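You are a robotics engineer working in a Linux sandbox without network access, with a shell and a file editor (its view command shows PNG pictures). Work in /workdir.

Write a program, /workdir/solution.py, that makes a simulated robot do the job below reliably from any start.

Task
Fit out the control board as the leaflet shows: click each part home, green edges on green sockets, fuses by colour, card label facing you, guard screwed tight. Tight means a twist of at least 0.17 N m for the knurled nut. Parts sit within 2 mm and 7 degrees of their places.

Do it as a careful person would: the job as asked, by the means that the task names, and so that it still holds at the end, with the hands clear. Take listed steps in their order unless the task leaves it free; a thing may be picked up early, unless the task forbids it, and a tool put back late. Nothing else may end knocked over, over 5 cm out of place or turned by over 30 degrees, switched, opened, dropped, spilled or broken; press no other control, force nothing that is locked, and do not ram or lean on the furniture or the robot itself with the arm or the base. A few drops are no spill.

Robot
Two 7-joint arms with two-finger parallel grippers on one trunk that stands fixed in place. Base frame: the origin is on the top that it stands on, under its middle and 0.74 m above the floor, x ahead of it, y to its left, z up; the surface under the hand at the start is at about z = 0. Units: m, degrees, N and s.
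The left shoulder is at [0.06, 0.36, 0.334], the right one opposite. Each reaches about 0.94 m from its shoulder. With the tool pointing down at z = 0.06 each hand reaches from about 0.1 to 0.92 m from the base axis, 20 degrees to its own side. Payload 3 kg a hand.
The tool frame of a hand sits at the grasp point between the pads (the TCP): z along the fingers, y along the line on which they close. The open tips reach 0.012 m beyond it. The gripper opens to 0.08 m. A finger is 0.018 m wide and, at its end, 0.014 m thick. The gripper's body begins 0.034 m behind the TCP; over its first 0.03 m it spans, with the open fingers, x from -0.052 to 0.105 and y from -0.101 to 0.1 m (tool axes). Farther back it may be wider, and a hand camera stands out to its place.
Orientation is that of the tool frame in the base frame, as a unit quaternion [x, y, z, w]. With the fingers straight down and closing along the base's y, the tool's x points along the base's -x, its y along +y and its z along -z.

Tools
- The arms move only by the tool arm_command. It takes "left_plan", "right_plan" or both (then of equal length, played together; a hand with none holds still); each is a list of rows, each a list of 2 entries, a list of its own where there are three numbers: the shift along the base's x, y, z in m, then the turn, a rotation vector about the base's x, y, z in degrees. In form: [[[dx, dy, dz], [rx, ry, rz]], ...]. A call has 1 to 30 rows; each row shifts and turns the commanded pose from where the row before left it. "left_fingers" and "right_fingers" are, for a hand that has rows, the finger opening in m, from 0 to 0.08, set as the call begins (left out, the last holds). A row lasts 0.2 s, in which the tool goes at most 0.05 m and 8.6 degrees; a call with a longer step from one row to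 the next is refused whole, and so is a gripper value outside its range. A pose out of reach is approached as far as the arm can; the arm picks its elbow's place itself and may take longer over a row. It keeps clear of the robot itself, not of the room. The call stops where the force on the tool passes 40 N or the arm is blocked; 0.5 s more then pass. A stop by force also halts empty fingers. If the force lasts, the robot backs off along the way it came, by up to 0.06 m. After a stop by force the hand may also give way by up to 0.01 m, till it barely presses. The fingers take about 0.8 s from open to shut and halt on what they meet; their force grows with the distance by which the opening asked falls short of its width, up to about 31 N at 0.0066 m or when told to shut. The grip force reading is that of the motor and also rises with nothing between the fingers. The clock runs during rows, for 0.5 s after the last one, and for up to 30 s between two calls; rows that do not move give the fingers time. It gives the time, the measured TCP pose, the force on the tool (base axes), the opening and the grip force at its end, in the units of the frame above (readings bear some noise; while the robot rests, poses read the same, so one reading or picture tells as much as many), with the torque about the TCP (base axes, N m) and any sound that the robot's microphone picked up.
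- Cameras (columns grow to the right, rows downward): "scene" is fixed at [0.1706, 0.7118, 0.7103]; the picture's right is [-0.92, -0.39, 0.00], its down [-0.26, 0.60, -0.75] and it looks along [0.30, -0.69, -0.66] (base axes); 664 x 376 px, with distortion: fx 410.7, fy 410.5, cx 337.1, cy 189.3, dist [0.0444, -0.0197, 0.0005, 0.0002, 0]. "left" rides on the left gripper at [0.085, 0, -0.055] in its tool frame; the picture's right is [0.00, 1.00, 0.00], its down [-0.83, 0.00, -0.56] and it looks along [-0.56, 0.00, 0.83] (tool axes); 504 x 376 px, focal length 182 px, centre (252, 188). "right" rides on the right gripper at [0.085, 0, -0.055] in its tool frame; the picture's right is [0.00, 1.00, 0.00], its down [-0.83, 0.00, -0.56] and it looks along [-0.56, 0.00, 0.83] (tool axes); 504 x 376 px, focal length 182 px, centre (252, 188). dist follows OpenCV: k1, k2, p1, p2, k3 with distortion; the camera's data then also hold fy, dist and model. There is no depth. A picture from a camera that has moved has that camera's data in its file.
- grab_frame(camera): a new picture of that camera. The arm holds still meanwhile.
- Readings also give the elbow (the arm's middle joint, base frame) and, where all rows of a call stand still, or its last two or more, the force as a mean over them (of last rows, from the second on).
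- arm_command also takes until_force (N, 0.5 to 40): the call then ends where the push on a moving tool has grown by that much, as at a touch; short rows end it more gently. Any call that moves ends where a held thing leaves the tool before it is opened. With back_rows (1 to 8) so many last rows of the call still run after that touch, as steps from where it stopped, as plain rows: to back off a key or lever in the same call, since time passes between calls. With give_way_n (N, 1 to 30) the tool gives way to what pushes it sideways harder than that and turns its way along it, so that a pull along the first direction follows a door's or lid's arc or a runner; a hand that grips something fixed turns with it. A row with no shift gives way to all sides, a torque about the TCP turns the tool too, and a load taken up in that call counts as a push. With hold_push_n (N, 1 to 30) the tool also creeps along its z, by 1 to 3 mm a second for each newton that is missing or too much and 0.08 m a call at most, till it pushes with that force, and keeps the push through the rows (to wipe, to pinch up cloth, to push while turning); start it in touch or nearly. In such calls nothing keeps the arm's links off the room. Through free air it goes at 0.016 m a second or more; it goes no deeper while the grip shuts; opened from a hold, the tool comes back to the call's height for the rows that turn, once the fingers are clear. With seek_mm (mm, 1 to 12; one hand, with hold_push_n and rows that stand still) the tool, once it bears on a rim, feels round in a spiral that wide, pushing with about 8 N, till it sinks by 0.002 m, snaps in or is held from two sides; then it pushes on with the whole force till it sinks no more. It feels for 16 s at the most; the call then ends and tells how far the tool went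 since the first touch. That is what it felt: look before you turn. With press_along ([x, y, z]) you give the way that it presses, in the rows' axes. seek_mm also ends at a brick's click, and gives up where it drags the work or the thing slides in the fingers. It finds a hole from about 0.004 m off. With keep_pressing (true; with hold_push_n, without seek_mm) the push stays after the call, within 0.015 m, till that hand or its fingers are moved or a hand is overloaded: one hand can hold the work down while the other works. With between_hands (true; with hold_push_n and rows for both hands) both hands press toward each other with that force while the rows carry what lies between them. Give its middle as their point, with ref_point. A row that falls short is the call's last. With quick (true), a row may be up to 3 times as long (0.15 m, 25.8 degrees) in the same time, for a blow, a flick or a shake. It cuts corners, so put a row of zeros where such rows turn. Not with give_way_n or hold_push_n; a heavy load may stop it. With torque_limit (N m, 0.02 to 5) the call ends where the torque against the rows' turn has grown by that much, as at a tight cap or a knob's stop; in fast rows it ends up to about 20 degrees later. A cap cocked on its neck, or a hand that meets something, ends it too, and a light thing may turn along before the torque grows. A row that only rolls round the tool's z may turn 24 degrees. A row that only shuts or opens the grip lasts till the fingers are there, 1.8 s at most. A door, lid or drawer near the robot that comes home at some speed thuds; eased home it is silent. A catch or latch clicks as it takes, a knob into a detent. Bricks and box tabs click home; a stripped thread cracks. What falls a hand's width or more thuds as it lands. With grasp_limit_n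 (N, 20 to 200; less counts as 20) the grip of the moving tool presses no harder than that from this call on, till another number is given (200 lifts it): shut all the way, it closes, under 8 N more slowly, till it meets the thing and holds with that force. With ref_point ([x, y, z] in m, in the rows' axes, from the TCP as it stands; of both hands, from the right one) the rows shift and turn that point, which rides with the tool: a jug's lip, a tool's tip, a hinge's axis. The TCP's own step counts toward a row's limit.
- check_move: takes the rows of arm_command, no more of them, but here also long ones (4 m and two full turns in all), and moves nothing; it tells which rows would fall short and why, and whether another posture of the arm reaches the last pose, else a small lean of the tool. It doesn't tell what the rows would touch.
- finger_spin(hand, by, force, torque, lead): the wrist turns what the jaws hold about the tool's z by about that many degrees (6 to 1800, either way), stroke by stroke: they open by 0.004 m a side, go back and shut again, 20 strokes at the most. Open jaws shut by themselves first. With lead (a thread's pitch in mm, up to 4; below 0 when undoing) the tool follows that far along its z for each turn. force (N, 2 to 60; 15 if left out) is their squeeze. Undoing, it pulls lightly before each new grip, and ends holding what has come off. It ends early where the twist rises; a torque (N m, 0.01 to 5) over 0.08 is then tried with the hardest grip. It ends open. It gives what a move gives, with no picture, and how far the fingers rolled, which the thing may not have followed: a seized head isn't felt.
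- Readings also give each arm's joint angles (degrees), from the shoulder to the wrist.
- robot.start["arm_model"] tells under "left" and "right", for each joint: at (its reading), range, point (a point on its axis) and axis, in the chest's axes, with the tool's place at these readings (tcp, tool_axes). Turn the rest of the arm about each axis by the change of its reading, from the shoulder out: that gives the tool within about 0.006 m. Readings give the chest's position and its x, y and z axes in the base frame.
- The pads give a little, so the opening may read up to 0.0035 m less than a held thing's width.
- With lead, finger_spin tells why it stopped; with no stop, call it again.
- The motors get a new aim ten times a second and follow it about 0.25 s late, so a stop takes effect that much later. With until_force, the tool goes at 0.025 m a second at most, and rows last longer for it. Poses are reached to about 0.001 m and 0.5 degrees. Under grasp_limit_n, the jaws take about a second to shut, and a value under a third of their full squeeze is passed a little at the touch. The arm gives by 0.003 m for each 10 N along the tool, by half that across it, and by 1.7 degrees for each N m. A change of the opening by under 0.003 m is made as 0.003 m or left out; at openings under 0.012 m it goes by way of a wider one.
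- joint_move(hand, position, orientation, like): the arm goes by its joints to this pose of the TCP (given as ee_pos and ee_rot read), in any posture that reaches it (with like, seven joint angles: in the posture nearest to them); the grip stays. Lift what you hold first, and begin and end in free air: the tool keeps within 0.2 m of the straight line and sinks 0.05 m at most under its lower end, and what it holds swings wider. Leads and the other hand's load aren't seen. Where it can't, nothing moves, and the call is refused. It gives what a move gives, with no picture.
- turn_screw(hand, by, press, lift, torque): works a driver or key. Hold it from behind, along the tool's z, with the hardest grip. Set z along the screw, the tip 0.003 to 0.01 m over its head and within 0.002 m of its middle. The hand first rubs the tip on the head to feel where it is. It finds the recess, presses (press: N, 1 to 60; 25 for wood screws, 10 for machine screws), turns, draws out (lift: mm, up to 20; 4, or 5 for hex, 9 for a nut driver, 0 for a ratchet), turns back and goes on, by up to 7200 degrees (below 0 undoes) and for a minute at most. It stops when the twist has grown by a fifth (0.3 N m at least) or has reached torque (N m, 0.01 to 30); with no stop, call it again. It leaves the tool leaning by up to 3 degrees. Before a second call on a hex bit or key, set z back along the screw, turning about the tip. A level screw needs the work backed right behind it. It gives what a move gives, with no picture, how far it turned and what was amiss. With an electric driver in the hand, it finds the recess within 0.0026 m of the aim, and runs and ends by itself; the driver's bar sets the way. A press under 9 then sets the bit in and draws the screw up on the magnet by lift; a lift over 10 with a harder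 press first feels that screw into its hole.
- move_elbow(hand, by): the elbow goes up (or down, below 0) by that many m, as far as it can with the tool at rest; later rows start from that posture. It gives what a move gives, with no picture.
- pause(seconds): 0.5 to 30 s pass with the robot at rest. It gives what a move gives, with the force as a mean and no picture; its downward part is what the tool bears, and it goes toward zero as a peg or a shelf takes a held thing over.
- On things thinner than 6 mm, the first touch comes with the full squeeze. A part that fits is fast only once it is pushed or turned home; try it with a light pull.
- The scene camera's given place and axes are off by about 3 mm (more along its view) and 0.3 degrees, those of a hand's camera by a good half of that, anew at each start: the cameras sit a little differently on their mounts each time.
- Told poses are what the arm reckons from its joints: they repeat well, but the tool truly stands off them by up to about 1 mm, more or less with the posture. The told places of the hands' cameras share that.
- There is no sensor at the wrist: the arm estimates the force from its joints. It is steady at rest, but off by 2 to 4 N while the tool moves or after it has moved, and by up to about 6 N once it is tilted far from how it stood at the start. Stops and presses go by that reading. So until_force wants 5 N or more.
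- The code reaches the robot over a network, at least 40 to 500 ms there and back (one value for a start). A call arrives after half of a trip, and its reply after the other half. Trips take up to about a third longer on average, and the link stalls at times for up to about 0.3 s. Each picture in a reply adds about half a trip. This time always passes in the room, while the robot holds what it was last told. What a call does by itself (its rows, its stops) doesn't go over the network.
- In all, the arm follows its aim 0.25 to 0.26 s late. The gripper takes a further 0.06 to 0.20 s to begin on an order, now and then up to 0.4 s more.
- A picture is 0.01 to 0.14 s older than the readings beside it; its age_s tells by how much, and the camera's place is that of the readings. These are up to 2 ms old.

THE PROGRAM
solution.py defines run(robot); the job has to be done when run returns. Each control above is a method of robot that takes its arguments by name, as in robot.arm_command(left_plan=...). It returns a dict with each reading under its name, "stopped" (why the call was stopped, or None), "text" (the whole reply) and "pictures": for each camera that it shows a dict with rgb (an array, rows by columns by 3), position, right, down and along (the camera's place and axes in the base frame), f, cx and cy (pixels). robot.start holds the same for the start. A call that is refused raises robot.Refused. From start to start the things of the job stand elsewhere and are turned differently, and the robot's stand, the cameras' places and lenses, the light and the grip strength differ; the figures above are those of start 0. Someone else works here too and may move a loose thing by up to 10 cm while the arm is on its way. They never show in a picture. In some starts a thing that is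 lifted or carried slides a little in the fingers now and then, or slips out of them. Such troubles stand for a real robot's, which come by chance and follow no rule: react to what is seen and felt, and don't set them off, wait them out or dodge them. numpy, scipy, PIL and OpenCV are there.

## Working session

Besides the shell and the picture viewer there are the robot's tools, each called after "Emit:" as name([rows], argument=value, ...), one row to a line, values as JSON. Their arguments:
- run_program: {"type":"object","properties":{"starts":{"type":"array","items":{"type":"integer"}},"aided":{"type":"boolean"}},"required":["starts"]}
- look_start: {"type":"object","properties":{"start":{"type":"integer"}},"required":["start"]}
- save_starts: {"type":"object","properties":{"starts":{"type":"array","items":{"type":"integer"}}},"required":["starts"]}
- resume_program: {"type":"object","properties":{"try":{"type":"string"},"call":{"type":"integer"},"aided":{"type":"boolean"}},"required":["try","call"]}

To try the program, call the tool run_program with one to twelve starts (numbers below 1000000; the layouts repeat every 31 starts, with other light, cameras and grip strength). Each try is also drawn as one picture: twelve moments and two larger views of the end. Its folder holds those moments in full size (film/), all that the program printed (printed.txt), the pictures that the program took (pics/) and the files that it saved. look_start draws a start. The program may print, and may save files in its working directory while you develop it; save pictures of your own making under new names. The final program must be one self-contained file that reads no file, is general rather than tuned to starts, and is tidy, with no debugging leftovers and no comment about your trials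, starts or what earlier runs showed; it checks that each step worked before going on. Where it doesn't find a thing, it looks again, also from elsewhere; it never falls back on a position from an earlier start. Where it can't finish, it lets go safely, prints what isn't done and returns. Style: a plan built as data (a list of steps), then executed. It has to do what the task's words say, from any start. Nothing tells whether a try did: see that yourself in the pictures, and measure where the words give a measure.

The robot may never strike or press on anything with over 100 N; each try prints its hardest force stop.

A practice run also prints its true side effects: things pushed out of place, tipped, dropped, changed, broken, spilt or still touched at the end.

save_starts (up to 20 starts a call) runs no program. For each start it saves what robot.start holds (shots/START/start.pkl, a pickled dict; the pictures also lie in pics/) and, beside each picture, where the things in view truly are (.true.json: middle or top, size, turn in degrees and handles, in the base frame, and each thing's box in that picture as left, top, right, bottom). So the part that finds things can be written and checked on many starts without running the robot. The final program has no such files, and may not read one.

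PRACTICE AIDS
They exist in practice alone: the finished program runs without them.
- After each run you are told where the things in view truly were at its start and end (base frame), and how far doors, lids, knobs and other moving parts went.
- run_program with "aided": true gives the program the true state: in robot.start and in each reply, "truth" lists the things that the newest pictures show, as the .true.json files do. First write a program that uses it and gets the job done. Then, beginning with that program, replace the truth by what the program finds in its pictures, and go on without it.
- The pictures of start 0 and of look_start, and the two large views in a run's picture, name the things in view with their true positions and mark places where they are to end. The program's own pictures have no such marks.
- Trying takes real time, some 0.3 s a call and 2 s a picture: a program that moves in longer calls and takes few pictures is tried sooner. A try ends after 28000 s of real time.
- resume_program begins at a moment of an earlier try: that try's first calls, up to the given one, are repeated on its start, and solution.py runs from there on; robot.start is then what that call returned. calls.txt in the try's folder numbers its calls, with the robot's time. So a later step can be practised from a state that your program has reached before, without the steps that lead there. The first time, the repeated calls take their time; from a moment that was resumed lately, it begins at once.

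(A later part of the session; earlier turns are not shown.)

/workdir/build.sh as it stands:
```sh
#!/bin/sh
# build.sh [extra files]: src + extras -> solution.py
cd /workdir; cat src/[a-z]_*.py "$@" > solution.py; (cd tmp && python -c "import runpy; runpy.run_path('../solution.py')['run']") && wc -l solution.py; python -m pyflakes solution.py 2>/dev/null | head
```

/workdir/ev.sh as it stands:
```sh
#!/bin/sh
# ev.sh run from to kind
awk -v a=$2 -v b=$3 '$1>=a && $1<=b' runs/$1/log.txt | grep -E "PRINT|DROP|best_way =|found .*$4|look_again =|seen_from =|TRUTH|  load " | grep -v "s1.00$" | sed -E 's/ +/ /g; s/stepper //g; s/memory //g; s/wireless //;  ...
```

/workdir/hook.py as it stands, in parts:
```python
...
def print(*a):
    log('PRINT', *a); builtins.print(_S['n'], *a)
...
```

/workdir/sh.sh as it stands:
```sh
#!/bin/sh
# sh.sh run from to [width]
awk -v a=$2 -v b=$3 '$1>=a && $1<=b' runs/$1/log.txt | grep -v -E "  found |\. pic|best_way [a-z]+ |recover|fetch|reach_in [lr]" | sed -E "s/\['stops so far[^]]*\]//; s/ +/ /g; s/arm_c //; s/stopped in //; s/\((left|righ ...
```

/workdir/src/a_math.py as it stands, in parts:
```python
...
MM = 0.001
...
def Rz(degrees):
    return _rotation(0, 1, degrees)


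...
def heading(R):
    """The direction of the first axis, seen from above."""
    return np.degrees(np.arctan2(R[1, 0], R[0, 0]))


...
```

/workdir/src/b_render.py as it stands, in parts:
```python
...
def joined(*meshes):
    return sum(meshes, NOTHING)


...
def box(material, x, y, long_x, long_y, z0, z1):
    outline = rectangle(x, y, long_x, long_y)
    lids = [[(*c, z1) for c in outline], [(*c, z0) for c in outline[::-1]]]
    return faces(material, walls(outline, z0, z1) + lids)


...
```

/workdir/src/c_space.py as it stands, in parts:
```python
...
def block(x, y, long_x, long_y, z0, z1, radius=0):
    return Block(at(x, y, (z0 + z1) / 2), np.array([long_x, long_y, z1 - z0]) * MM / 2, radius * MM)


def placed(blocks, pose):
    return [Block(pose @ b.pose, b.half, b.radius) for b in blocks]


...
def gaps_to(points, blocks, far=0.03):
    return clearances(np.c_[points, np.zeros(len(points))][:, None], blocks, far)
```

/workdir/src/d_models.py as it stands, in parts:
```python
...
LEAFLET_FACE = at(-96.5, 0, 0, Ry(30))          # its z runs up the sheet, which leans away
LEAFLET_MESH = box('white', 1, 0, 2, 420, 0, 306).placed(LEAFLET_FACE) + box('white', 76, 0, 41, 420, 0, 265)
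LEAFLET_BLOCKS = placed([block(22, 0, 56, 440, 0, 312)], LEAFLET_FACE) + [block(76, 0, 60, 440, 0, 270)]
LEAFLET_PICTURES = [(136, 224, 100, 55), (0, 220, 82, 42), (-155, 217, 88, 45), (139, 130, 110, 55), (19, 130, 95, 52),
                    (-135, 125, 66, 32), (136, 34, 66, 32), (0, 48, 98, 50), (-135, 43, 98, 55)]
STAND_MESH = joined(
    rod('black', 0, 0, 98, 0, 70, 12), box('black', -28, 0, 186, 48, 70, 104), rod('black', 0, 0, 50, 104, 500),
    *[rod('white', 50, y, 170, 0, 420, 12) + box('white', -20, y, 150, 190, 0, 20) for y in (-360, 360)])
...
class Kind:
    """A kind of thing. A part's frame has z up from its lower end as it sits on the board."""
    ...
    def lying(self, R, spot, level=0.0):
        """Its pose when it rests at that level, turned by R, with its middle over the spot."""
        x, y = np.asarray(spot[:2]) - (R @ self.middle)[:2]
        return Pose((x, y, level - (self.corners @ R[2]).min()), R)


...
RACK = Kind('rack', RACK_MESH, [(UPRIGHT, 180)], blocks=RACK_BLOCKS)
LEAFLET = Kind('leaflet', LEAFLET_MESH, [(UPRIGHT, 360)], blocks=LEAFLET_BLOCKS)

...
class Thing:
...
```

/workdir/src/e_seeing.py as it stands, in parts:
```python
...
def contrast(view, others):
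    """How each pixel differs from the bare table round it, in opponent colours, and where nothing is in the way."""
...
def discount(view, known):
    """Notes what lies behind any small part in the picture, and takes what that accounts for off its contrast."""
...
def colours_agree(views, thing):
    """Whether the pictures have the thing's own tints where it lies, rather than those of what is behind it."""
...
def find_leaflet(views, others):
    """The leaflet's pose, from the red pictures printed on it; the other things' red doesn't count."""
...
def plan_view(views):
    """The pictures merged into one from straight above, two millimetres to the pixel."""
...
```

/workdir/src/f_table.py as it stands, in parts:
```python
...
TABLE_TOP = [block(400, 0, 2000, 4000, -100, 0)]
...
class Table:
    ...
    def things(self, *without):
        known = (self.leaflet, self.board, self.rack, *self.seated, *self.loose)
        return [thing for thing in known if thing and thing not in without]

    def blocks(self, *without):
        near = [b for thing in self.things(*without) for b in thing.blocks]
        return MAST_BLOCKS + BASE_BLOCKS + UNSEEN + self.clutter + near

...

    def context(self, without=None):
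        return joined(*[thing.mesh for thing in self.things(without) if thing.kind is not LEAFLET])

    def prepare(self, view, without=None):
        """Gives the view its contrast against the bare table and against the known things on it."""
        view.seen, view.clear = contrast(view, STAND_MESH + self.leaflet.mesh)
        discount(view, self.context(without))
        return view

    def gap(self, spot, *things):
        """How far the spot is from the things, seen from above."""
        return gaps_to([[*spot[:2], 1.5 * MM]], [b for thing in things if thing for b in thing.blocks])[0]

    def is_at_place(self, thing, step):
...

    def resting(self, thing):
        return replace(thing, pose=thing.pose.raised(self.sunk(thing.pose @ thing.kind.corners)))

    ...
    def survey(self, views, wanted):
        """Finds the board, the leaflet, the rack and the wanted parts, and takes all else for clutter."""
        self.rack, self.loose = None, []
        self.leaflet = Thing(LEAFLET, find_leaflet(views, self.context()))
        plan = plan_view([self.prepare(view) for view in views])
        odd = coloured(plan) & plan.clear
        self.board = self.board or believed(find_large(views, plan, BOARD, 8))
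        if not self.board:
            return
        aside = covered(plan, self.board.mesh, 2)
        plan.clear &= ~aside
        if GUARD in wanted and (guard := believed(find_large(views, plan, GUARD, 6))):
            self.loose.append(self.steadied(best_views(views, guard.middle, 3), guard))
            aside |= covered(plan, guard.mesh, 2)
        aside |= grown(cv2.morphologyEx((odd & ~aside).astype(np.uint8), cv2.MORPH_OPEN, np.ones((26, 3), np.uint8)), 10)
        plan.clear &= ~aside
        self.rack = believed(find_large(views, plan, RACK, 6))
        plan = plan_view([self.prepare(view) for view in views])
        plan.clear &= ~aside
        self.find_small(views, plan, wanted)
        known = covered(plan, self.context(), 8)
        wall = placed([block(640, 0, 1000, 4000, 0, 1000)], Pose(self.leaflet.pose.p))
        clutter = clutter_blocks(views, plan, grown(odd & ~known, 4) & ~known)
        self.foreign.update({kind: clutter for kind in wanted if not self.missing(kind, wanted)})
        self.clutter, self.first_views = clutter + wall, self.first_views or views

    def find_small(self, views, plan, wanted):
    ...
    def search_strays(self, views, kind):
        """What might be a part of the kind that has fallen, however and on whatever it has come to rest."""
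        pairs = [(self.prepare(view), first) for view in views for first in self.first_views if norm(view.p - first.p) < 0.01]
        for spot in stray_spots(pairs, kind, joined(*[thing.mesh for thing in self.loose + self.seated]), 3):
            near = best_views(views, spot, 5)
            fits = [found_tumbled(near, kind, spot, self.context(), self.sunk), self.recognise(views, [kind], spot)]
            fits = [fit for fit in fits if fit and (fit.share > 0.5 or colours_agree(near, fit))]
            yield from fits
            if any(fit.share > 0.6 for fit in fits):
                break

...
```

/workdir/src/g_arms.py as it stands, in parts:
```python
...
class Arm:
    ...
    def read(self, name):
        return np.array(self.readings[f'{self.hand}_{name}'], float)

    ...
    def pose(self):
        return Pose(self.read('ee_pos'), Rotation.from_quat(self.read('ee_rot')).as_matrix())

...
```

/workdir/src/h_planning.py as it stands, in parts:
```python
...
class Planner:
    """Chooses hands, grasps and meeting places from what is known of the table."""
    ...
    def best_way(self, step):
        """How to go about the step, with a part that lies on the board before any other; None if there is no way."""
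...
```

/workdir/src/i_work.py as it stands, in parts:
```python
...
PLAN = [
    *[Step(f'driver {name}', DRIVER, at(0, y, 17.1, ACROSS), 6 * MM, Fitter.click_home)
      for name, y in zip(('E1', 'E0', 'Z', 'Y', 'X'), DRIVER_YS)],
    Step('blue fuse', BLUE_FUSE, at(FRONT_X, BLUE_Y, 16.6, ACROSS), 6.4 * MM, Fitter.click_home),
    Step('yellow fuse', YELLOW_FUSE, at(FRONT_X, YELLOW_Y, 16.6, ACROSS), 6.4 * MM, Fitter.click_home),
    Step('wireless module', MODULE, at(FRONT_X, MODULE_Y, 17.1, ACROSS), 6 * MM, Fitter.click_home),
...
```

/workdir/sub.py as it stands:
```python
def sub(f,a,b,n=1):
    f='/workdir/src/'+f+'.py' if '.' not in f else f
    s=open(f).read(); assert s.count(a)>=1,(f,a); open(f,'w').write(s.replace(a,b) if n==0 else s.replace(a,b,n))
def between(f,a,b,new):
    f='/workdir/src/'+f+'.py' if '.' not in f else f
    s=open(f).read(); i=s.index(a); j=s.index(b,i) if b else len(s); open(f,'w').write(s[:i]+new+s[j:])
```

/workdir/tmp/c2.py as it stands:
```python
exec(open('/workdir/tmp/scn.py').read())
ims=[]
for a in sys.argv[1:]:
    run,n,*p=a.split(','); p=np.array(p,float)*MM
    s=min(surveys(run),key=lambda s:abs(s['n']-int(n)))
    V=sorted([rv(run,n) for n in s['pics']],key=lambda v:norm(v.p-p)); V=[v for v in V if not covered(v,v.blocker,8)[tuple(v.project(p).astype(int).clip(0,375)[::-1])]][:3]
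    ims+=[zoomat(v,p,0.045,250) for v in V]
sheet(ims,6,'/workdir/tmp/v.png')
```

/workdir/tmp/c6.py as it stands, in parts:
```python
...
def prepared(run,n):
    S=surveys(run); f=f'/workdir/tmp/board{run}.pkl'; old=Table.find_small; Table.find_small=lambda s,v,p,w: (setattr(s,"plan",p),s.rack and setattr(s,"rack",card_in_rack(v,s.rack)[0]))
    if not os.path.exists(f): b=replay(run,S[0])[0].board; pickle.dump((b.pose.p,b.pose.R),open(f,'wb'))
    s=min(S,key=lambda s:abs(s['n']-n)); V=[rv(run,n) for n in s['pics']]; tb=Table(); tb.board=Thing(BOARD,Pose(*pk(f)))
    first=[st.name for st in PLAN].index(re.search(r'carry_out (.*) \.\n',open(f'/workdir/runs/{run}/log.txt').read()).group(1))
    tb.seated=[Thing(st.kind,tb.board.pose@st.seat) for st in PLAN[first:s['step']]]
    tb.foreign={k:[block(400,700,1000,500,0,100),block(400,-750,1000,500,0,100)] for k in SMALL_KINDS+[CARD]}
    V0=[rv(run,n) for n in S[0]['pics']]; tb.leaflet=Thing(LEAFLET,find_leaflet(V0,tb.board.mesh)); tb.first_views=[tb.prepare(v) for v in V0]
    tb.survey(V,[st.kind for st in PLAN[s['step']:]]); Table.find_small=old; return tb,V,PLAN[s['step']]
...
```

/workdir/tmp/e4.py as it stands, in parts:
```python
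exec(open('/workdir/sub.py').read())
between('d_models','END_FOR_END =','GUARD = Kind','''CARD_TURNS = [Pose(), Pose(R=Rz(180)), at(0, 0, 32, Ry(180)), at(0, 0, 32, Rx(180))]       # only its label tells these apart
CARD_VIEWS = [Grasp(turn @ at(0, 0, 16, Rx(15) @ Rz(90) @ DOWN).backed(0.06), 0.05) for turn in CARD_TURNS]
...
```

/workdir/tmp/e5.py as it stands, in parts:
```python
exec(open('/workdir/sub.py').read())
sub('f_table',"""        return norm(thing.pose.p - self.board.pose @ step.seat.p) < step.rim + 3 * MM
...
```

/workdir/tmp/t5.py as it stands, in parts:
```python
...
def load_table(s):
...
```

```bash
cd /workdir && ./py tmp/c2.py 041_start292,400,568,379,8 041_start301,830,529,237,10; grep "found leaflet" runs/041_start292/log.txt runs/041_start301/log.txt | awk '{print $1,$2,$5,$6,$7}' | head -20;  ./ev.sh 041_start292 400 700 driver; grep -c "" runs/041_start292/log.txt; ./sh.sh 041_start292 403 408
```

```text
(250, 1500, 3)
runs/041_start292/log.txt: 28 leaflet[602.0 151.0 132.0]h-1
runs/041_start292/log.txt: 210 leaflet[606.0 151.0 132.0]h-3
runs/041_start292/log.txt: 403 leaflet[606.0 151.0 132.0]h-3
runs/041_start292/log.txt: 453 leaflet[606.0 151.0 132.0]h-3
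runs/041_start292/log.txt: 495 leaflet[604.0 151.0 132.0]h-2
runs/041_start292/log.txt: 545 leaflet[606.0 151.0 132.0]h-3
runs/041_start292/log.txt: 600 leaflet[604.0 151.0 132.0]h-3
runs/041_start292/log.txt: 641 leaflet[606.0 151.0 132.0]h-3
runs/041_start292/log.txt: 692 leaflet[606.0 151.0 132.0]h-3
runs/041_start301/log.txt: 27 leaflet[634.0 286.0 132.0]h2
runs/041_start301/log.txt: 640 leaflet[634.0 286.0 132.0]h2
runs/041_start301/log.txt: 832 leaflet[634.0 286.0 132.0]h2
runs/041_start301/log.txt: 874 leaflet[634.0 286.0 132.0]h2
runs/041_start301/log.txt: 916 leaflet[634.0 286.0 132.0]h2
runs/041_start301/log.txt: 958 leaflet[634.0 286.0 132.0]h2
runs/041_start301/log.txt:1000 1699.3 286.0 132.0]h2 up[0.
runs/041_start301/log.txt:1042 1778.8 286.0 132.0]h2 up[0.
runs/041_start301/log.txt:1084 1858.7 286.0 132.0]h2 up[0.
403 found driver[563.8 378.2 9.9]h163 up[-0. 0.97 -0.26] s0.54
403 best_way = Way(1605 left driver[563.8 378.2 9.9]h163 up[-0. 0.97 -0.26] s0.54 w18.2 meet None aside [323.4 31.0 13.0]y163 l-72,22 sp12 drag None)
408 look_again = driver[567.3 378.8 7.6]h109 up[ 0.97 0. -0.26] s0.73
408 TRUTH driver [0.568, 0.379, 0.008] -72.0 105 err [-0.7 -0.2 -0.4]
408 PRINT driver X: no driver is found within reach
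453 PRINT driver X: no driver is found within reach
495 found driver[558.2 387.1 9.9]h-92 up[ 0. -0.97 -0.26] s0.68
495 best_way = Way(1404 left driver[558.2 387.1 9.9]h-92 up[ 0. -0.97 -0.26] s0.68 w27.2 meet None aside [290.2 -114.5 13.0]y-62 l-36,66 sp12 drag None)
500 look_again = driver[567.2 379.3 7.7]h108 up[ 0.97 0. -0.26] s0.71
500 TRUTH driver [0.568, 0.379, 0.008] -72.0 105 err [-0.8 0.3 -0.3]
500 PRINT driver X: no driver is found within reach
545 found driver[552.4 384.7 44.2]h-77 up[ 0.78 -0.09 -0.61] s0.64
545 best_way = Way(439 left driver[552.4 384.7 44.2]h-77 up[ 0.78 -0.09 -0.61] s0.64 w20.4 meet [440.0 266.5 130.0]y90 l-90,0 aside None sp12 drag None)
551 look_again = driver[559.8 387.9 40.2]h105 up[ 0.97 -0.02 -0.26] s0.37
551 TRUTH driver [0.568, 0.379, 0.008] -72.0 105 err [-8.2 8.9 32.2]
551 best_way = Way(462 left driver[559.8 387.9 40.2]h105 up[ 0.97 -0.02 -0.26] s0.37 w22.7 meet None aside [308.7 -57.7 10.6]y167 l-15,-74 sp12 drag None)
555 look_again = driver[567.1 376.3 42.6]h19 up[-0.01 -0.92 -0.4 ] s0.60
555 TRUTH driver [0.568, 0.379, 0.008] -72.0 105 err [-0.9 -2.7 34.6]
555 PRINT driver X: no driver is found within reach
600 PRINT driver X: no driver is found within reach
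641 found driver[562.8 379.0 10.0]h150 up[-0. 0.97 -0.26] s0.54
641 best_way = Way(2120 left driver[562.8 379.0 10.0]h150 up[-0. 0.97 -0.26] s0.54 w18.2 meet None aside [325.7 30.0 13.0]y150 l-65,37 sp5 drag None)
647 look_again = driver[567.3 379.5 7.7]h109 up[ 0.97 0. -0.26] s0.71
647 TRUTH driver [0.568, 0.379, 0.008] -72.0 105 err [-0.7 0.5 -0.3]
647 PRINT driver X: no driver is found within reach
692 PRINT driver X: no driver is found within reach
692 PRINT Not done: driver X, blue fuse, yellow fuse, module, card, guard, right nut, left nut
1666
403 . r joint 0 -> [240.4 -709.5 329.9]y-60 l0,-0 F [1.0, 0.7, 1.2] op 0.0798 0.0 
403 go_to = True
403 best_way = Way(1605 left driver[563.8 378.2 9.9]h163 up[-0. 0.97 -0.26] s0.54 w18.2 meet None aside [323.4 31.0 13.0]y163 l-72,22 sp12 drag None)
403 take left driver[563.8 378.2 9.9]h163 up[-0. 0.97 -0.26] s0.54 .
403 travel left [565.2 441.1 52.6]y88 l-55,2 0.0302 .
404 . l 1 fingers=0.0302 -> [240.2 710.4 330.2]y60 l-0,-0 F [-1.7, 0.7, 0.3] op 0.0302 0.1 
404 go_to left .
405 . l joint 0 -> [554.2 532.4 390.4]y40 l-2,5 F [-2.7, 1.4, 0.6] op 0.0302 0.0 
406 . l joint 0 -> [565.3 441.3 52.2]y88 l-55,2 F [-0.7, 0.6, -0.7] op 0.0302 0.0 
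406 go_to = True
407 look_again left driver[563.8 378.2 9.9]h163 up[-0. 0.97 -0.26] s0.54
408 look_again = driver[567.3 378.8 7.6]h109 up[ 0.97 0. -0.26] s0.73
408 TRUTH driver [0.568, 0.379, 0.008] -72.0 105 err [-0.7 -0.2 -0.4]
408 take = False
408 PRINT driver X: no driver is found within reach
408 travel left [240.0 710.0 330.0]y60 l0,-0
408 go_to left .
```

View /workdir/tmp/v.png

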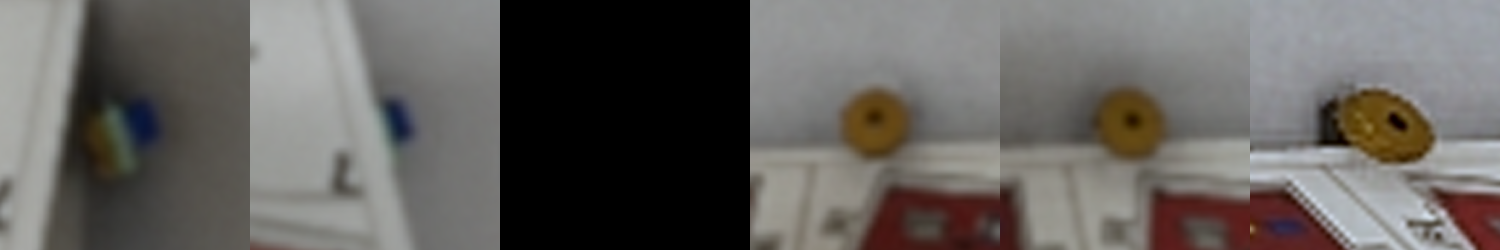

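```bash
cd /workdir && cp -r src src_bak_041 && cat > tmp/e6.py <<'EOF'
exec(open('/workdir/sub.py').read())
between('d_models',"LEAFLET_MESH =","LEAFLET_PICTURES",'''LEAFLET_HEM = box('white', 1, 0, 2, 420, 0, 60).placed(LEAFLET_FACE)
LEAFLET_BODY = box('white', 1, 0, 2, 420, 60, 306).placed(LEAFLET_FACE) + box('white', 76, 0, 41, 420, 0, 265)
LEAFLET_BLOCKS = [*placed([block(2, 0, 4, 420, 0, 30), block(2, 0, 16, 440, 30, 312)], LEAFLET_FACE), block(76, 0, 60, 440, 0, 270)]
''')
sub('d_models',"Kind('leaflet', LEAFLET_MESH","Kind('leaflet', LEAFLET_HEM")
between('f_table',"    def context(","    def gap(",'''    def context(self, without=None):
        return joined(*[thing.mesh for thing in self.things(without)])

    def prepare(self, view, without=None, ignored=LEAFLET_BODY):
        """Gives the view its contrast against the bare table and against the known things on it."""
        view.seen, view.clear = contrast(view, STAND_MESH + ignored.placed(self.leaflet.pose))
        discount(view, self.context(without))
        return view

    def plan(self, views):
        return plan_view([self.prepare(view, ignored=LEAFLET_BODY + LEAFLET_HEM) for view in views])

''')
sub('f_table',"plan = plan_view([self.prepare(view) for view in views])","plan = self.plan(views)",0)
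sub('f_table',"find_leaflet(views, self.context())","find_leaflet(views, self.context(self.leaflet))")
sub('f_table',"""        self.clutter, self.first_views = clutter + wall, self.first_views or views
""","""        self.clutter, self.first_views = clutter + wall, self.first_views or [self.prepare(view) for view in views]
""")
EOF
python tmp/e6.py; ./build.sh; sed -i 's/setattr(s,"plan",p)/setattr(s,"plan_",p)/' tmp/c6.py; cat tmp/t8.py | head -40; cat tmp/c3.py; ./py tmp/c6.py 041_301:790 041_292:360 | cut -c1-150
```

```text
2276 solution.py
# replay surveys: python tmp/t8.py RUNGLOB [first-call ...]
exec(open('/workdir/dev.py').read())
import re,os
def surveys(run):
    L=open(f'/workdir/runs/{run}/log.txt').read().split('\n'); out=[]; cur=None; step=0
    for l in L:
        m=re.search(r'carry_out (.*) \.$',l)
        if m: step=[s.name for s in PLAN].index(m.group(1))
        if re.search(r' survey \.',l): cur=dict(n=int(l.split()[0]),pics=[],step=step); out.append(cur)
        elif cur is not None and '. pic' in l: cur['pics'].append(int(l.split()[0]))
        elif ' found ' in l or 'PRINT' in l or 'fetch' in l: cur=None
    return [s for s in out if len(s['pics'])>3]
def replay(run,s,board=None):
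    V=[rv(run,n) for n in s['pics']]; tb=Table(); tb.board=board
    if board: tb.seated=[Thing(st.kind,board.pose@st.seat) for st in PLAN[:s['step']]]
    if board: tb.foreign={k:[block(400,750,1000,500,0,100),block(400,-750,1000,500,0,100)] for k in SMALL_KINDS+[CARD]}
    if board: V0=[rv(run,n) for n in surveys(run)[0]['pics']]; tb.leaflet=Thing(LEAFLET,find_leaflet(V0,board.mesh)); tb.first_views=[tb.prepare(v) for v in V0]
    tb.survey(V,[st.kind for st in PLAN[s['step']:]]); return tb,V
def compare(tb,V):
    T={tuple(t['centre']):t for v in V for t in v.truth if t['name'] in('stepper driver','fuse','wireless module','memory card','driver guard','knurled nut')}
    o=[]
    for c,t in T.items():
        if any(norm(x.middle-c)<0.012 for x in tb.seated): continue
        m=[x for x in tb.loose if norm(x.middle-c)<0.006 and x.kind.name.split()[-1]==t['name'].split()[-1]]
        if not m: o.append(f"MISS {t['name']} {c} tilt {t.get('tilt')}")
        elif abs(np.degrees(np.arccos(m[0].pose.R[2,2].clip(-1,1)))-t.get('tilt',0))>12 and abs(np.degrees(np.arccos(-m[0].pose.R[2,2].clip(-1,1)))-t.get('tilt',0))>12: o.append(f"TILT {t['name']} {c} tilt {t.get('tilt')} got {m[0].pose.R[2].round(2)} s{m[0].share:.2f}")
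    for x in tb.loose:
        if not any(norm(x.middle-c)<0.006 for c in T): o.append(f'FALSE {x.kind.name} {x.middle.round(3)} s{x.share:.2f}')
    return o
if __name__=='__main__':
  for run in map(os.path.basename,sorted(glob.glob('/workdir/runs/'+sys.argv[1]))):
    board=None; last=None
    for s in surveys(run):
        key=(s['step'],len(s['pics']))
        if board and (key==last and len(s['pics'])>8 or len(sys.argv)>2 and str(s['n']) not in sys.argv[2:]): continue
        last=key; t=time.time(); tb,V=replay(run,s,board); board=tb.board
        print(run[-2:],s['n'],'step',s['step'],len(V),compare(tb,V),'t%.0f'%(time.time()-t),flush=True)
# coverage of fallen parts on the board
exec(open('/workdir/tmp/scn.py').read())
from scipy.optimize import minimize
def fallen(tb,kind,rng):
    B=[b for t in [tb.board]+tb.seated for b in t.blocks]
    C=np.array([b.pose.p for b in B]); H=np.array([abs(b.pose.R)@b.half+[b.radius,b.radius,0] for b in B]); top=C[:,2]+H[:,2]
    E=kind.edges[::max(1,len(kind.edges)//250)]; E=np.vstack([E,kind.corners])-kind.middle
    if kind is CARD: E=np.array([[x,y,z] for x in np.linspace(-12,12,9) for y in (-1.05,1.05) for z in np.linspace(-16,16,11)])*MM
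    def h(xy,R):
        P=E@R.T; ins=(abs(P[:,None,:2]+xy-C[:,:2])<H[:,:2]).all(2); return ((ins*top).max(1)-P[:,2]).max()
    xy=(tb.board.pose@np.array([rng.uniform(-0.085,0.03),rng.uniform(-0.095,0.095),0]))[:2]; R=Rotation.random(random_state=rng).as_matrix(); z=h(xy,R)
    for i in range(2500):
        s=0.5**rng.integers(0,5); xy2=xy+rng.normal(0,0.0015*s,2)*(rng.random()<0.3); R2=turn_by(rng.normal(0,10*s,3)*[1,1,0.3])@R; z2=h(xy2,R2)
        if z2<z-1e-6: xy,R,z=xy2,R2,z2
    return Thing(kind,Pose(np.r_[xy,z]-R@kind.middle,R))
def cases(N=8):
    f='/workdir/tmp/fallen.pkl'; tb,_=scene('039_start254',602); out=pk(f) if os.path.exists(f) else {}
    for k in (5,6,8,10):
        tb.seated=[Thing(s.kind,tb.board.pose@s.seat) for s in PLAN[:k]]
        for i in range(N):
            if (k,i) not in out:
                t=fallen(tb,PLAN[k].kind,np.random.default_rng(k*100+i)); out[k,i]=(t.pose.p,t.pose.R); pickle.dump(out,open(f,'wb'))
            t=Thing(PLAN[k].kind,Pose(*out[k,i])); tb.loose=[t]; yield tb,PLAN[k],i,t
if __name__=='__main__':
    res={}
    for n,(tb,step,i,t) in enumerate(cases(10)):
        pl=Planner(tb); c=NEVER
        for g in sorted(list(rough_grasps(t))+t.kind.fitting+t.kind.passing,key=lambda g:g.cost):
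            if g.cost>c or c<400: break
            if e:=pl.eased(t,g): c=min(c,e.cost+120*max(max(missed(t,tool) for tool in astray(t.pose@e.pose))/MM-1.5,0))
        res.setdefault(step.name,[]).append('%.0f'%c)
        if i==9: print(step.name,*res[step.name],flush=True)
        if c>900:
            t0=time.time(); w=cheapest(pl.drags(t),1); print('   ',i,'%.0f'%c,desc(t),w and (round(w[0].cost),w[0].drag),'t%.0f'%(time.time()-t0),flush=True)
041_301:790 knurled nut [((0.529, 0.237, 0.01), 76.0, 35)] t31
   spots [array([530., 240.,   4.]), array([520., 225.,  28.]), array([365., 230.,  16.])]
   => nut[530 238  11] up[-0.65  0.07  0.75] s0.61
   => nut[528 236  12] up[-1.  0.  0.] s0.50
041_292:360 stepper driver [((0.568, 0.379, 0.008), -72.0, 105)] t33
   spots [array([565., 365.,  32.]), array([545., 370.,  68.]), array([545., 390.,  52.])]
   => driver[549 381  55] up[ 0.83 -0.02 -0.55] s0.57
   => driver[559 388  10] up[ 0.    0.97 -0.26] s0.69
```

```bash
cd /workdir && cat > tmp/e7.py <<'EOF'
exec(open('/workdir/sub.py').read())
sub('f_table',"""            fits = [fit for fit in fits if fit and (fit.share > 0.5 or colours_agree(near, fit))]
""","""            fits = [fit for fit in fits if fit and self.is_borne(fit) and (fit.share > 0.5 or colours_agree(near, fit))]
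""")
sub('f_table',"""    def resting(self, thing):""","""    def is_borne(self, thing):
        return gaps_to(thing.pose @ thing.kind.edges, self.blocks() + TABLE_TOP).min() < 5 * MM

    def resting(self, thing):""")
EOF
python tmp/e7.py; ./build.sh; cat > tmp/c9.py <<'EOF'
# coverage near the leaflet
exec(open('/workdir/tmp/t5.py').read().split("if __name__")[0])
def desc(t): return f'{t.kind.name.split()[-1]}{(t.middle*1e3).round().astype(int)} h{heading(t.pose.R):.0f} up{t.pose.R[2].round(1)}'
seed=int(sys.argv[1]); rng=np.random.default_rng(seed)
for i in range(int(sys.argv[2])):
    s=rng.integers(31); tb=load_table(s); k=rng.choice([4,4,4,6,7,8,11,11]); step=PLAN[k]; kind=step.kind
    tb.seated=[Thing(st.kind,tb.board.pose@st.seat) for st in PLAN[:k]]; later=[st.kind for st in PLAN[k+1:]]; tb.loose=[t for t in tb.loose if t.kind in later and t.kind is not kind]
    R=Rz(rng.uniform(0,360))@kind.rests[rng.integers(min(len(kind.rests),2))][0]; c=(kind.corners-kind.middle)@R.T; gap=rng.uniform(0,0.012); end=rng.random()<0.3; side=rng.choice([-1,1])
    p=[rng.uniform(-0.1,-0.02),side*(0.21+gap+abs(c[:,1]).max()),0] if end else [-0.0965-gap-c[:,0].max(),rng.uniform(-0.2,0.2),0]
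    t=Thing(kind,tb.leaflet.pose@kind.lying(R,p))
    if tb.gap(t.middle,*tb.loose,tb.rack)<0.02: continue
    tb.loose.append(t); t0=time.time(); w=Planner(tb).best_way(step)
    print(i,s,'END' if end else 'foot','%.0f'%(gap*1e3),desc(t),w and (round(w.cost),w.hand,'aside'*bool(w.aside),w.thing is t,w.drag),'t%.0f'%(time.time()-t0),flush=True)
EOF
(timeout 560 ./py tmp/c9.py 1 30 > tmp/o1.txt 2>&1 &); timeout 560 ./py tmp/c9.py 2 30; sleep 5; cat tmp/o1.txt
```

```text
2279 solution.py
0 25 foot 1 driver[529  34   7] h112 up[ 1.   0.  -0.3] (1032, 'right', 'aside', True, None) t23
1 30 foot 8 driver[ 501 -193    7] h-156 up[-1.   0.  -0.3] (359, 'left', 'aside', True, None) t13
2 23 foot 8 fuse[480 264  10] h-107 up[0. 0. 1.] (438, 'right', 'aside', True, None) t22
3 11 foot 6 fuse[449 122   2] h73 up[0.  1.  0.1] (610, 'right', 'aside', True, None) t10
4 30 END 8 driver[ 535 -283    7] h-23 up[ 1.   0.  -0.3] (970, 'right', 'aside', True, None) t20
5 29 foot 10 driver[518 -24   7] h141 up[-1.   0.  -0.3] (456, 'right', 'aside', True, None) t12
6 18 foot 5 module[487   4   6] h-149 up[0. 0. 1.] (496, 'left', 'aside', True, None) t18
7 2 foot 4 nut[508 -36   7] h170 up[0. 0. 1.] (476, 'right', 'aside', True, None) t28
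8 8 foot 5 driver[505 220   7] h-162 up[-1.   0.  -0.3] (356, 'right', 'aside', True, None) t12
9 13 foot 9 fuse[483  33  10] h-11 up[0. 0. 1.] (329, 'right', 'aside', True, None) t17
10 30 END 1 driver[557 180   7] h-110 up[-1.   0.  -0.3] None t15
11 11 foot 7 driver[438 185   7] h-12 up[-1.   0.  -0.3] (348, 'right', 'aside', True, None) t12
12 25 foot 6 nut[ 540 -166    7] h-149 up[ 0.  0. -1.] (472, 'left', 'aside', True, None) t85
13 3 foot 4 card[504  83   1] h-156 up[0. 1. 0.] (826, 'left', 'aside', True, None) t17
14 2 END 10 driver[ 504 -159    7] h97 up[ 1.   0.  -0.3] (440, 'left', 'aside', True, None) t12
15 15 foot 1 nut[524  26   7] h161 up[0. 0. 1.] (452, 'right', 'aside', True, None) t24
16 24 foot 3 module[ 503 -130    6] h6 up[ 0.  0. -1.] (506, 'left', 'aside', True, None) t18
17 7 END 12 module[484 340   6] h101 up[ 0.  0. -1.] (502, 'left', 'aside', True, None) t20
18 30 foot 2 module[487  14   6] h-78 up[ 0.  0. -1.] (531, 'left', 'aside', True, None) t18
19 30 foot 1 nut[496  -7   7] h-43 up[0. 0. 1.] (518, 'left', 'aside', True, None) t32
20 29 foot 5 driver[518 136   7] h95 up[ 1.   0.  -0.3] (1135, 'right', 'aside', True, None) t18
21 27 foot 5 nut[523  51   7] h-163 up[ 0.  0. -1.] (500, 'right', 'aside', True, None) t26
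22 1 foot 7 nut[486 -61   7] h17 up[0. 0. 1.] (397, 'left', 'aside', True, None) t26
23 14 foot 0 module[431 223   6] h104 up[ 0.  0. -1.] (863, 'right', 'aside', True, None) t46
0 14 foot 11 module[421 124   6] h-18 up[0. 0. 1.] (383, 'right', '', True, None) t0
1 8 foot 0 nut[522 102   7] h152 up[ 0.  0. -1.] (524, 'right', 'aside', True, None) t99
2 25 END 5 driver[ 597 -283    7] h-72 up[ 1.   0.  -0.3] (449, 'right', 'aside', True, None) t14
3 28 foot 3 driver[507 350   7] h102 up[ 1.   0.  -0.3] (1140, 'left', 'aside', True, None) t21
4 23 END 3 nut[535 430   7] h-87 up[0. 0. 1.] None t14
5 13 foot 9 module[480 321   6] h40 up[0. 0. 1.] (498, 'right', 'aside', True, None) t20
6 13 foot 1 driver[494 295   7] h9 up[-1.   0.  -0.3] (442, 'right', 'aside', True, None) t17
7 6 foot 6 module[473 295   6] h97 up[0. 0. 1.] (382, 'right', 'aside', True, None) t18
8 1 END 9 driver[556 299   7] h-63 up[ 1.   0.  -0.3] (676, 'left', 'aside', True, None) t16
9 11 foot 10 driver[456   0   7] h35 up[ 1.   0.  -0.3] (465, 'left', 'aside', True, None) t13
10 19 foot 9 driver[508  96   7] h-177 up[-1.   0.  -0.3] (337, 'right', 'aside', True, None) t12
11 14 END 12 driver[485 393   7] h50 up[-1.   0.  -0.3] (860, 'left', 'aside', True, None) t16
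12 10 foot 0 nut[497 259   7] h161 up[ 0.  0. -1.] (516, 'right', 'aside', True, None) t35
13 29 foot 3 nut[ 531 -101    7] h-38 up[0. 0. 1.] (420, 'left', 'aside', True, None) t21
14 27 foot 2 nut[526 -64   7] h23 up[ 0.  0. -1.] (531, 'left', 'aside', True, None) t25
15 0 END 0 card[507 -26   1] h55 up[ 0. -1.  0.] (1490, 'left', 'aside', True, None) t15
16 18 foot 9 driver[484 -69   7] h45 up[-1.   0.  -0.3] (553, 'left', 'aside', True, None) t16
17 27 foot 4 nut[ 524 -112    7] h-132 up[0. 0. 1.] (406, 'left', 'aside', True, None) t23
18 23 END 1 nut[612 -11   7] h100 up[0. 0. 1.] None t15
19 5 foot 5 card[461 -39   1] h43 up[0. 1. 0.] (1265, 'left', 'aside', True, None) t17
20 6 foot 4 module[480 141   6] h-55 up[ 0.  0. -1.] (573, 'left', 'aside', True, None) t26
21 4 foot 4 driver[414 223   7] h73 up[ 1.   0.  -0.3] (1039, 'right', 'aside', True, None) t21
22 4 foot 9 nut[408 359   7] h-81 up[0. 0. 1.] (387, 'right', 'aside', True, None) t20
23 30 END 6 card[ 537 -282    1] h-175 up[ 0. -1.  0.] (1717, 'right', 'aside', True, None) t5
24 28 foot 9 module[537  19   6] h-70 up[ 0.  0. -1.] (391, 'left', 'aside', True, None) t12
25 2 END 10 nut[ 558 -165    7] h135 up[ 0.  0. -1.] (1192, 'right', 'aside', True, None) t21
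26 21 foot 10 driver[543 365   7] h-47 up[-1.   0.  -0.3] (414, 'left', 'aside', True, None) t18
27 0 foot 4 card[518 382   1] h-119 up[ 0. -1.  0.] (191, 'left', '', True, None) t0
28 29 foot 4 driver[525 -34   7] h179 up[-1.   0.  -0.3] (368, 'left', 'aside', True, None) t9
```

```bash
cd /workdir && python - <<'EOF'
exec(open('/workdir/sub.py').read())
sub('d_models',"block(2, 0, 16, 440, 30, 312)","block(2, 0, 16, 430, 30, 312)")
EOF
f(){ ./sh.sh $1 $2 $3 175 | grep -v "go_to\|travel\|joint\|^[0-9]* take\|^[0-9]* look_again [lr]"; echo; }; f 041_start284 28 37; f 041_start284 279 288; f 041_start296 78 88; f 041_start299 598 608; f 041_start299 656 666
```

```text
28 best_way = Way(113 right driver[205.9 4.1 8.0]h125 up[ 0.97 0. -0.26] s0.79 w20.4 meet [440.0 221.3 111.3]y-90 l135,0 aside None sp12 drag None)
29 . r 1 fingers=0.0324 -> [240.4 -709.7 330.0]y-60 l-0,-0 F [0.8, -0.4, -2.2] op 0.0328 0.0 
34 look_again = driver[205.8 4.5 8.3]h125 up[ 0.97 0. -0.26] s0.91
34 TRUTH driver [0.206, 0.004, 0.008] 125.0 105 err [-0.2 0.5 0.3]
35 . r 3 -> [205.8 4.6 41.5]y124 l-12,-8 F [1.8, 0.6, -0.3] op 0.0328 0.2 
36 . r 13 force=6 -> [209.0 0.7 25.5]y124 l-12,-8 F [-4.0, -1.7, -1.6] op 0.0328 0.1 row 11 : TOUCH
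36 reach_in = False
37 . r 3 -> [200.6 11.8 75.4]y125 l-12,-8 F [-0.6, -2.1, -3.0] op 0.0328 0.0 
37 PRINT driver E1: the right hand did not get hold of the driver

283 look_again = driver[379.8 140.3 7.4]h38 up[ 0.97 0. -0.26] s0.93
283 TRUTH driver [0.379, 0.14, 0.008] 38.0 105 err [0.8 0.3 -0.6]
284 . l 3 -> [380.1 140.6 40.5]y38 l-9,12 F [-0.1, 0.7, -0.8] op 0.032 0.0 
285 . l 13 force=6 -> [374.5 136.5 16.9]y38 l-10,12 F [0.9, 1.2, -1.3] op 0.032 0.0 
285 reach_in = True
286 . l 1 fingers=0.0 -> [375.2 135.9 17.1]y38 l-9,12 F [0.8, 1.3, -1.0] op 0.0 18.3 
287 . l 1 fingers=0.0324 -> [375.2 135.9 17.0]y38 l-9,12 F [0.7, 1.2, -1.0] op 0.032 0.0 
288 . l 3 -> [386.3 146.7 74.6]y39 l-9,12 F [0.7, -0.5, -0.6] op 0.032 0.0 
288 PRINT driver Y: the left hand did not get hold of the driver

78 . l 4 -> [293.2 -14.1 90.5]y-90 l-1,-0 F [1.6, -0.6, -0.2] op 0.0201 0.1 
78 carry_out = True
78 carry_out driver E0 .
78 best_way = Way(80 left driver[187.8 -114.0 7.4]h-14 up[ 0.97 0. -0.26] s0.75 w20.4 meet [440.0 -221.3 111.3]y90 l-135,0 aside None sp12 drag None)
79 . l 1 fingers=0.0324 -> [293.3 -14.4 90.5]y-90 l-1,-0 F [1.6, -0.7, -0.1] op 0.032 0.1 
83 look_again = driver[187.3 -114.6 7.4]h-14 up[ 0.97 0. -0.26] s0.89
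83 TRUTH driver [0.187, -0.115, 0.008] -14.0 105 err [0.3 0.4 -0.6]
84 . l 3 -> [187.2 -114.2 40.1]y-14 l4,15 F [1.8, 0.8, -0.8] op 0.032 0.1 
85 . l 13 force=6 -> [180.8 -112.7 16.8]y-15 l4,15 F [0.6, -0.4, -1.9] op 0.032 0.1 
85 reach_in = True
86 . l 1 fingers=0.0 -> [180.8 -112.7 17.0]y-15 l4,14 F [0.8, -0.6, -1.0] op 0.0 27.4 
87 . l 1 fingers=0.0324 -> [180.8 -112.7 16.9]y-15 l4,14 F [0.7, -0.5, -1.4] op 0.032 0.1 
88 . l 3 -> [196.5 -116.7 74.8]y-15 l3,15 F [1.6, -0.1, -0.7] op 0.032 0.0 
88 PRINT driver E0: the left hand did not get hold of the driver

598 . l 1 fingers=0.0225 -> [239.5 709.9 329.9]y60 l0,-0 F [0.7, 3.1, 0.6] op 0.0229 0.2 
604 look_again = yellow fuse[349.6 -173.8 2.2]h-178 up[0. 1. 0.05] s0.79
604 TRUTH fuse [0.35, -0.174, 0.002] -177.0 87 err [-0.4 0.2 0.2]
605 . l 1 fingers=0.0295 -> [351.7 -186.9 73.4]y93 l5,0 F [-0.1, 3.9, 0.2] op 0.0299 0.0 
606 . l 3 -> [350.0 -183.8 37.8]y92 l5,-0 F [0.4, 2.7, -0.8] op 0.0299 0.1 
607 . l 12 force=6 -> [351.0 -182.4 22.8]y93 l5,0 F [1.2, 2.9, 0.1] op 0.0299 0.1 row 11 : TOUCH
607 reach_in = False
608 . l 3 -> [348.8 -185.8 72.8]y93 l5,1 F [-0.9, 2.6, -1.5] op 0.0299 0.0 
608 PRINT yellow fuse: the left hand did not get hold of the yellow fuse

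656 best_way = Way(758 right yellow fuse[351.3 -174.2 2.2]h-177 up[0. 1. 0.05] s0.75 w17.5 meet [439.9 -258.8 111.8]y-1 l134,-1 aside None sp5 drag None)
657 . r 1 fingers=0.0225 -> [240.5 -709.6 329.7]y-60 l0,0 F [-1.5, 1.7, 1.7] op 0.0223 0.1 
662 look_again = yellow fuse[349.6 -172.9 2.2]h-178 up[0. 1. 0.05] s0.82
662 TRUTH fuse [0.35, -0.174, 0.002] -177.0 87 err [-0.4 1.1 0.2]
663 . r 1 fingers=0.0295 -> [352.4 -186.5 73.2]y93 l5,0 F [-0.2, -0.2, 1.5] op 0.0293 0.0 
664 . r 3 -> [349.9 -182.9 37.7]y92 l5,0 F [-2.1, -0.3, 2.8] op 0.0293 0.1 
665 . r 12 force=6 -> [350.3 -180.6 22.5]y92 l5,0 F [-3.0, 0.1, 2.6] op 0.0293 0.2 row 11 : TOUCH
665 reach_in = False
666 . r 3 -> [349.6 -186.6 73.1]y92 l5,0 F [-2.6, 0.0, 0.9] op 0.0293 0.0 
666 PRINT yellow fuse: the right hand did not get hold of the yellow fuse
```

```bash
cd /workdir && ./ev.sh 041_start284 255 345 driver 150 | grep -v "load\|seen_from"; echo; ./ev.sh 041_start296 88 125 driver 120; echo; ./ev.sh 041_start299 299 440 driver 170
```

```text
259 look_again = driver[200.5 273.7 8.3]h-21 up[ 0.97 0. -0.26] s0.76
259 TRUTH driver [0.2, 0.274, 0.008] -22.0 105 err [0.5 -0.3 0.3]
273 best_way = Way(75 left driver[380.0 140.0 7.4]h38 up[ 0.97 0. -0.26] s1.00 w20.4 meet [440.0 258.7 111.3]y90 l-135,0 aside None sp12 drag None)
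283 look_again = driver[379.8 140.3 7.4]h38 up[ 0.97 0. -0.26] s0.93
283 TRUTH driver [0.379, 0.14, 0.008] 38.0 105 err [0.8 0.3 -0.6]
288 PRINT driver Y: the left hand did not get hold of the driver
334 found driver[51.9 80.6 8.3]h-121 up[ 0.97 0. -0.26] s0.81
334 found driver[293.2 184.5 8.8]h38 up[ 0.97 0. -0.26] s0.79
334 best_way = Way(77 right driver[293.2 184.5 8.8]h38 up[ 0.97 0. -0.26] s0.79 w20.4 meet [440.0 221.3 111.3]y-90 l135,0 aside None sp12 drag None)
340 look_again = driver[293.0 184.7 8.7]h38 up[ 0.97 0. -0.26] s0.88
340 TRUTH driver [0.293, 0.184, 0.008] 38.0 105 err [0.0 0.7 0.7]

88 PRINT driver E0: the left hand did not get hold of the driver

299 PRINT driver Y: the driver slipped out of the left hand
345 found driver[207.0 284.8 9.9]h-128 up[ 0. 0.97 -0.26] s0.84
345 found driver[259.3 179.7 8.0]h66 up[ 0.97 0. -0.26] s0.70
345 best_way = Way(75 right driver[259.3 179.7 8.0]h66 up[ 0.97 0. -0.26] s0.70 w20.4 meet [440.0 -258.7 111.3]y-90 l135,0 aside None sp12 drag None)
351 look_again = driver[258.7 178.5 8.0]h65 up[ 0.97 0. -0.26] s0.86
351 TRUTH driver [0.259, 0.178, 0.008] 66.0 105 err [-0.3 0.5 0.0]
361 load [0.4 -0.1 1.9] sw0.1 s0.60
361 TRUTH driver [0.44, -0.248, 0.118] -90.0 46 err [-0.0 -1.3 -0.1]
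368 seen_from = driver[440.7 -249.1 117.9]h-90 up[ 0.71 -0. 0.71] s0.53
368 TRUTH driver [0.44, -0.248, 0.118] -90.0 46 err [0.7 -1.1 -0.1]
381 load [-0.1 0.0 0.4] sw-0.8 s0.29
381 TRUTH driver [0.344, 0.02, 0.055] -91.0 1 err [0.1 -1.2 -0.5]
393 load [-1.2 -0.0 0.8] sw0.1 s0.16
393 TRUTH driver [0.343, 0.019, 0.051] -90.0 1 err [0.4 -1.7 3.6]
393 PRINT driver Y: the driver is held the wrong way round
408 best_way = Way(42 left driver[200.0 -100.0 11.9]h120 up[0. 0. 1.] s1.00 w12.5 meet None aside None sp12 drag None)
414 look_again = driver[200.8 -101.9 11.9]h122 up[0. 0. 1.] s0.64
414 TRUTH driver [0.201, -0.102, 0.012] 120.0 0 err [-0.2 0.1 -0.1]
423 load [0.4 -0.1 0.1] sw0.9 s0.32
423 TRUTH driver [0.344, 0.019, 0.055] -89.0 0 err [-0.3 -0.3 -0.5]
437 best_way = Way(327 right driver[207.0 284.8 9.9]h-128 up[ 0. 0.97 -0.26] s0.84 w15.4 meet None aside [201.6 31.4 13.0]y172 l-74,11 sp12 drag None)
```

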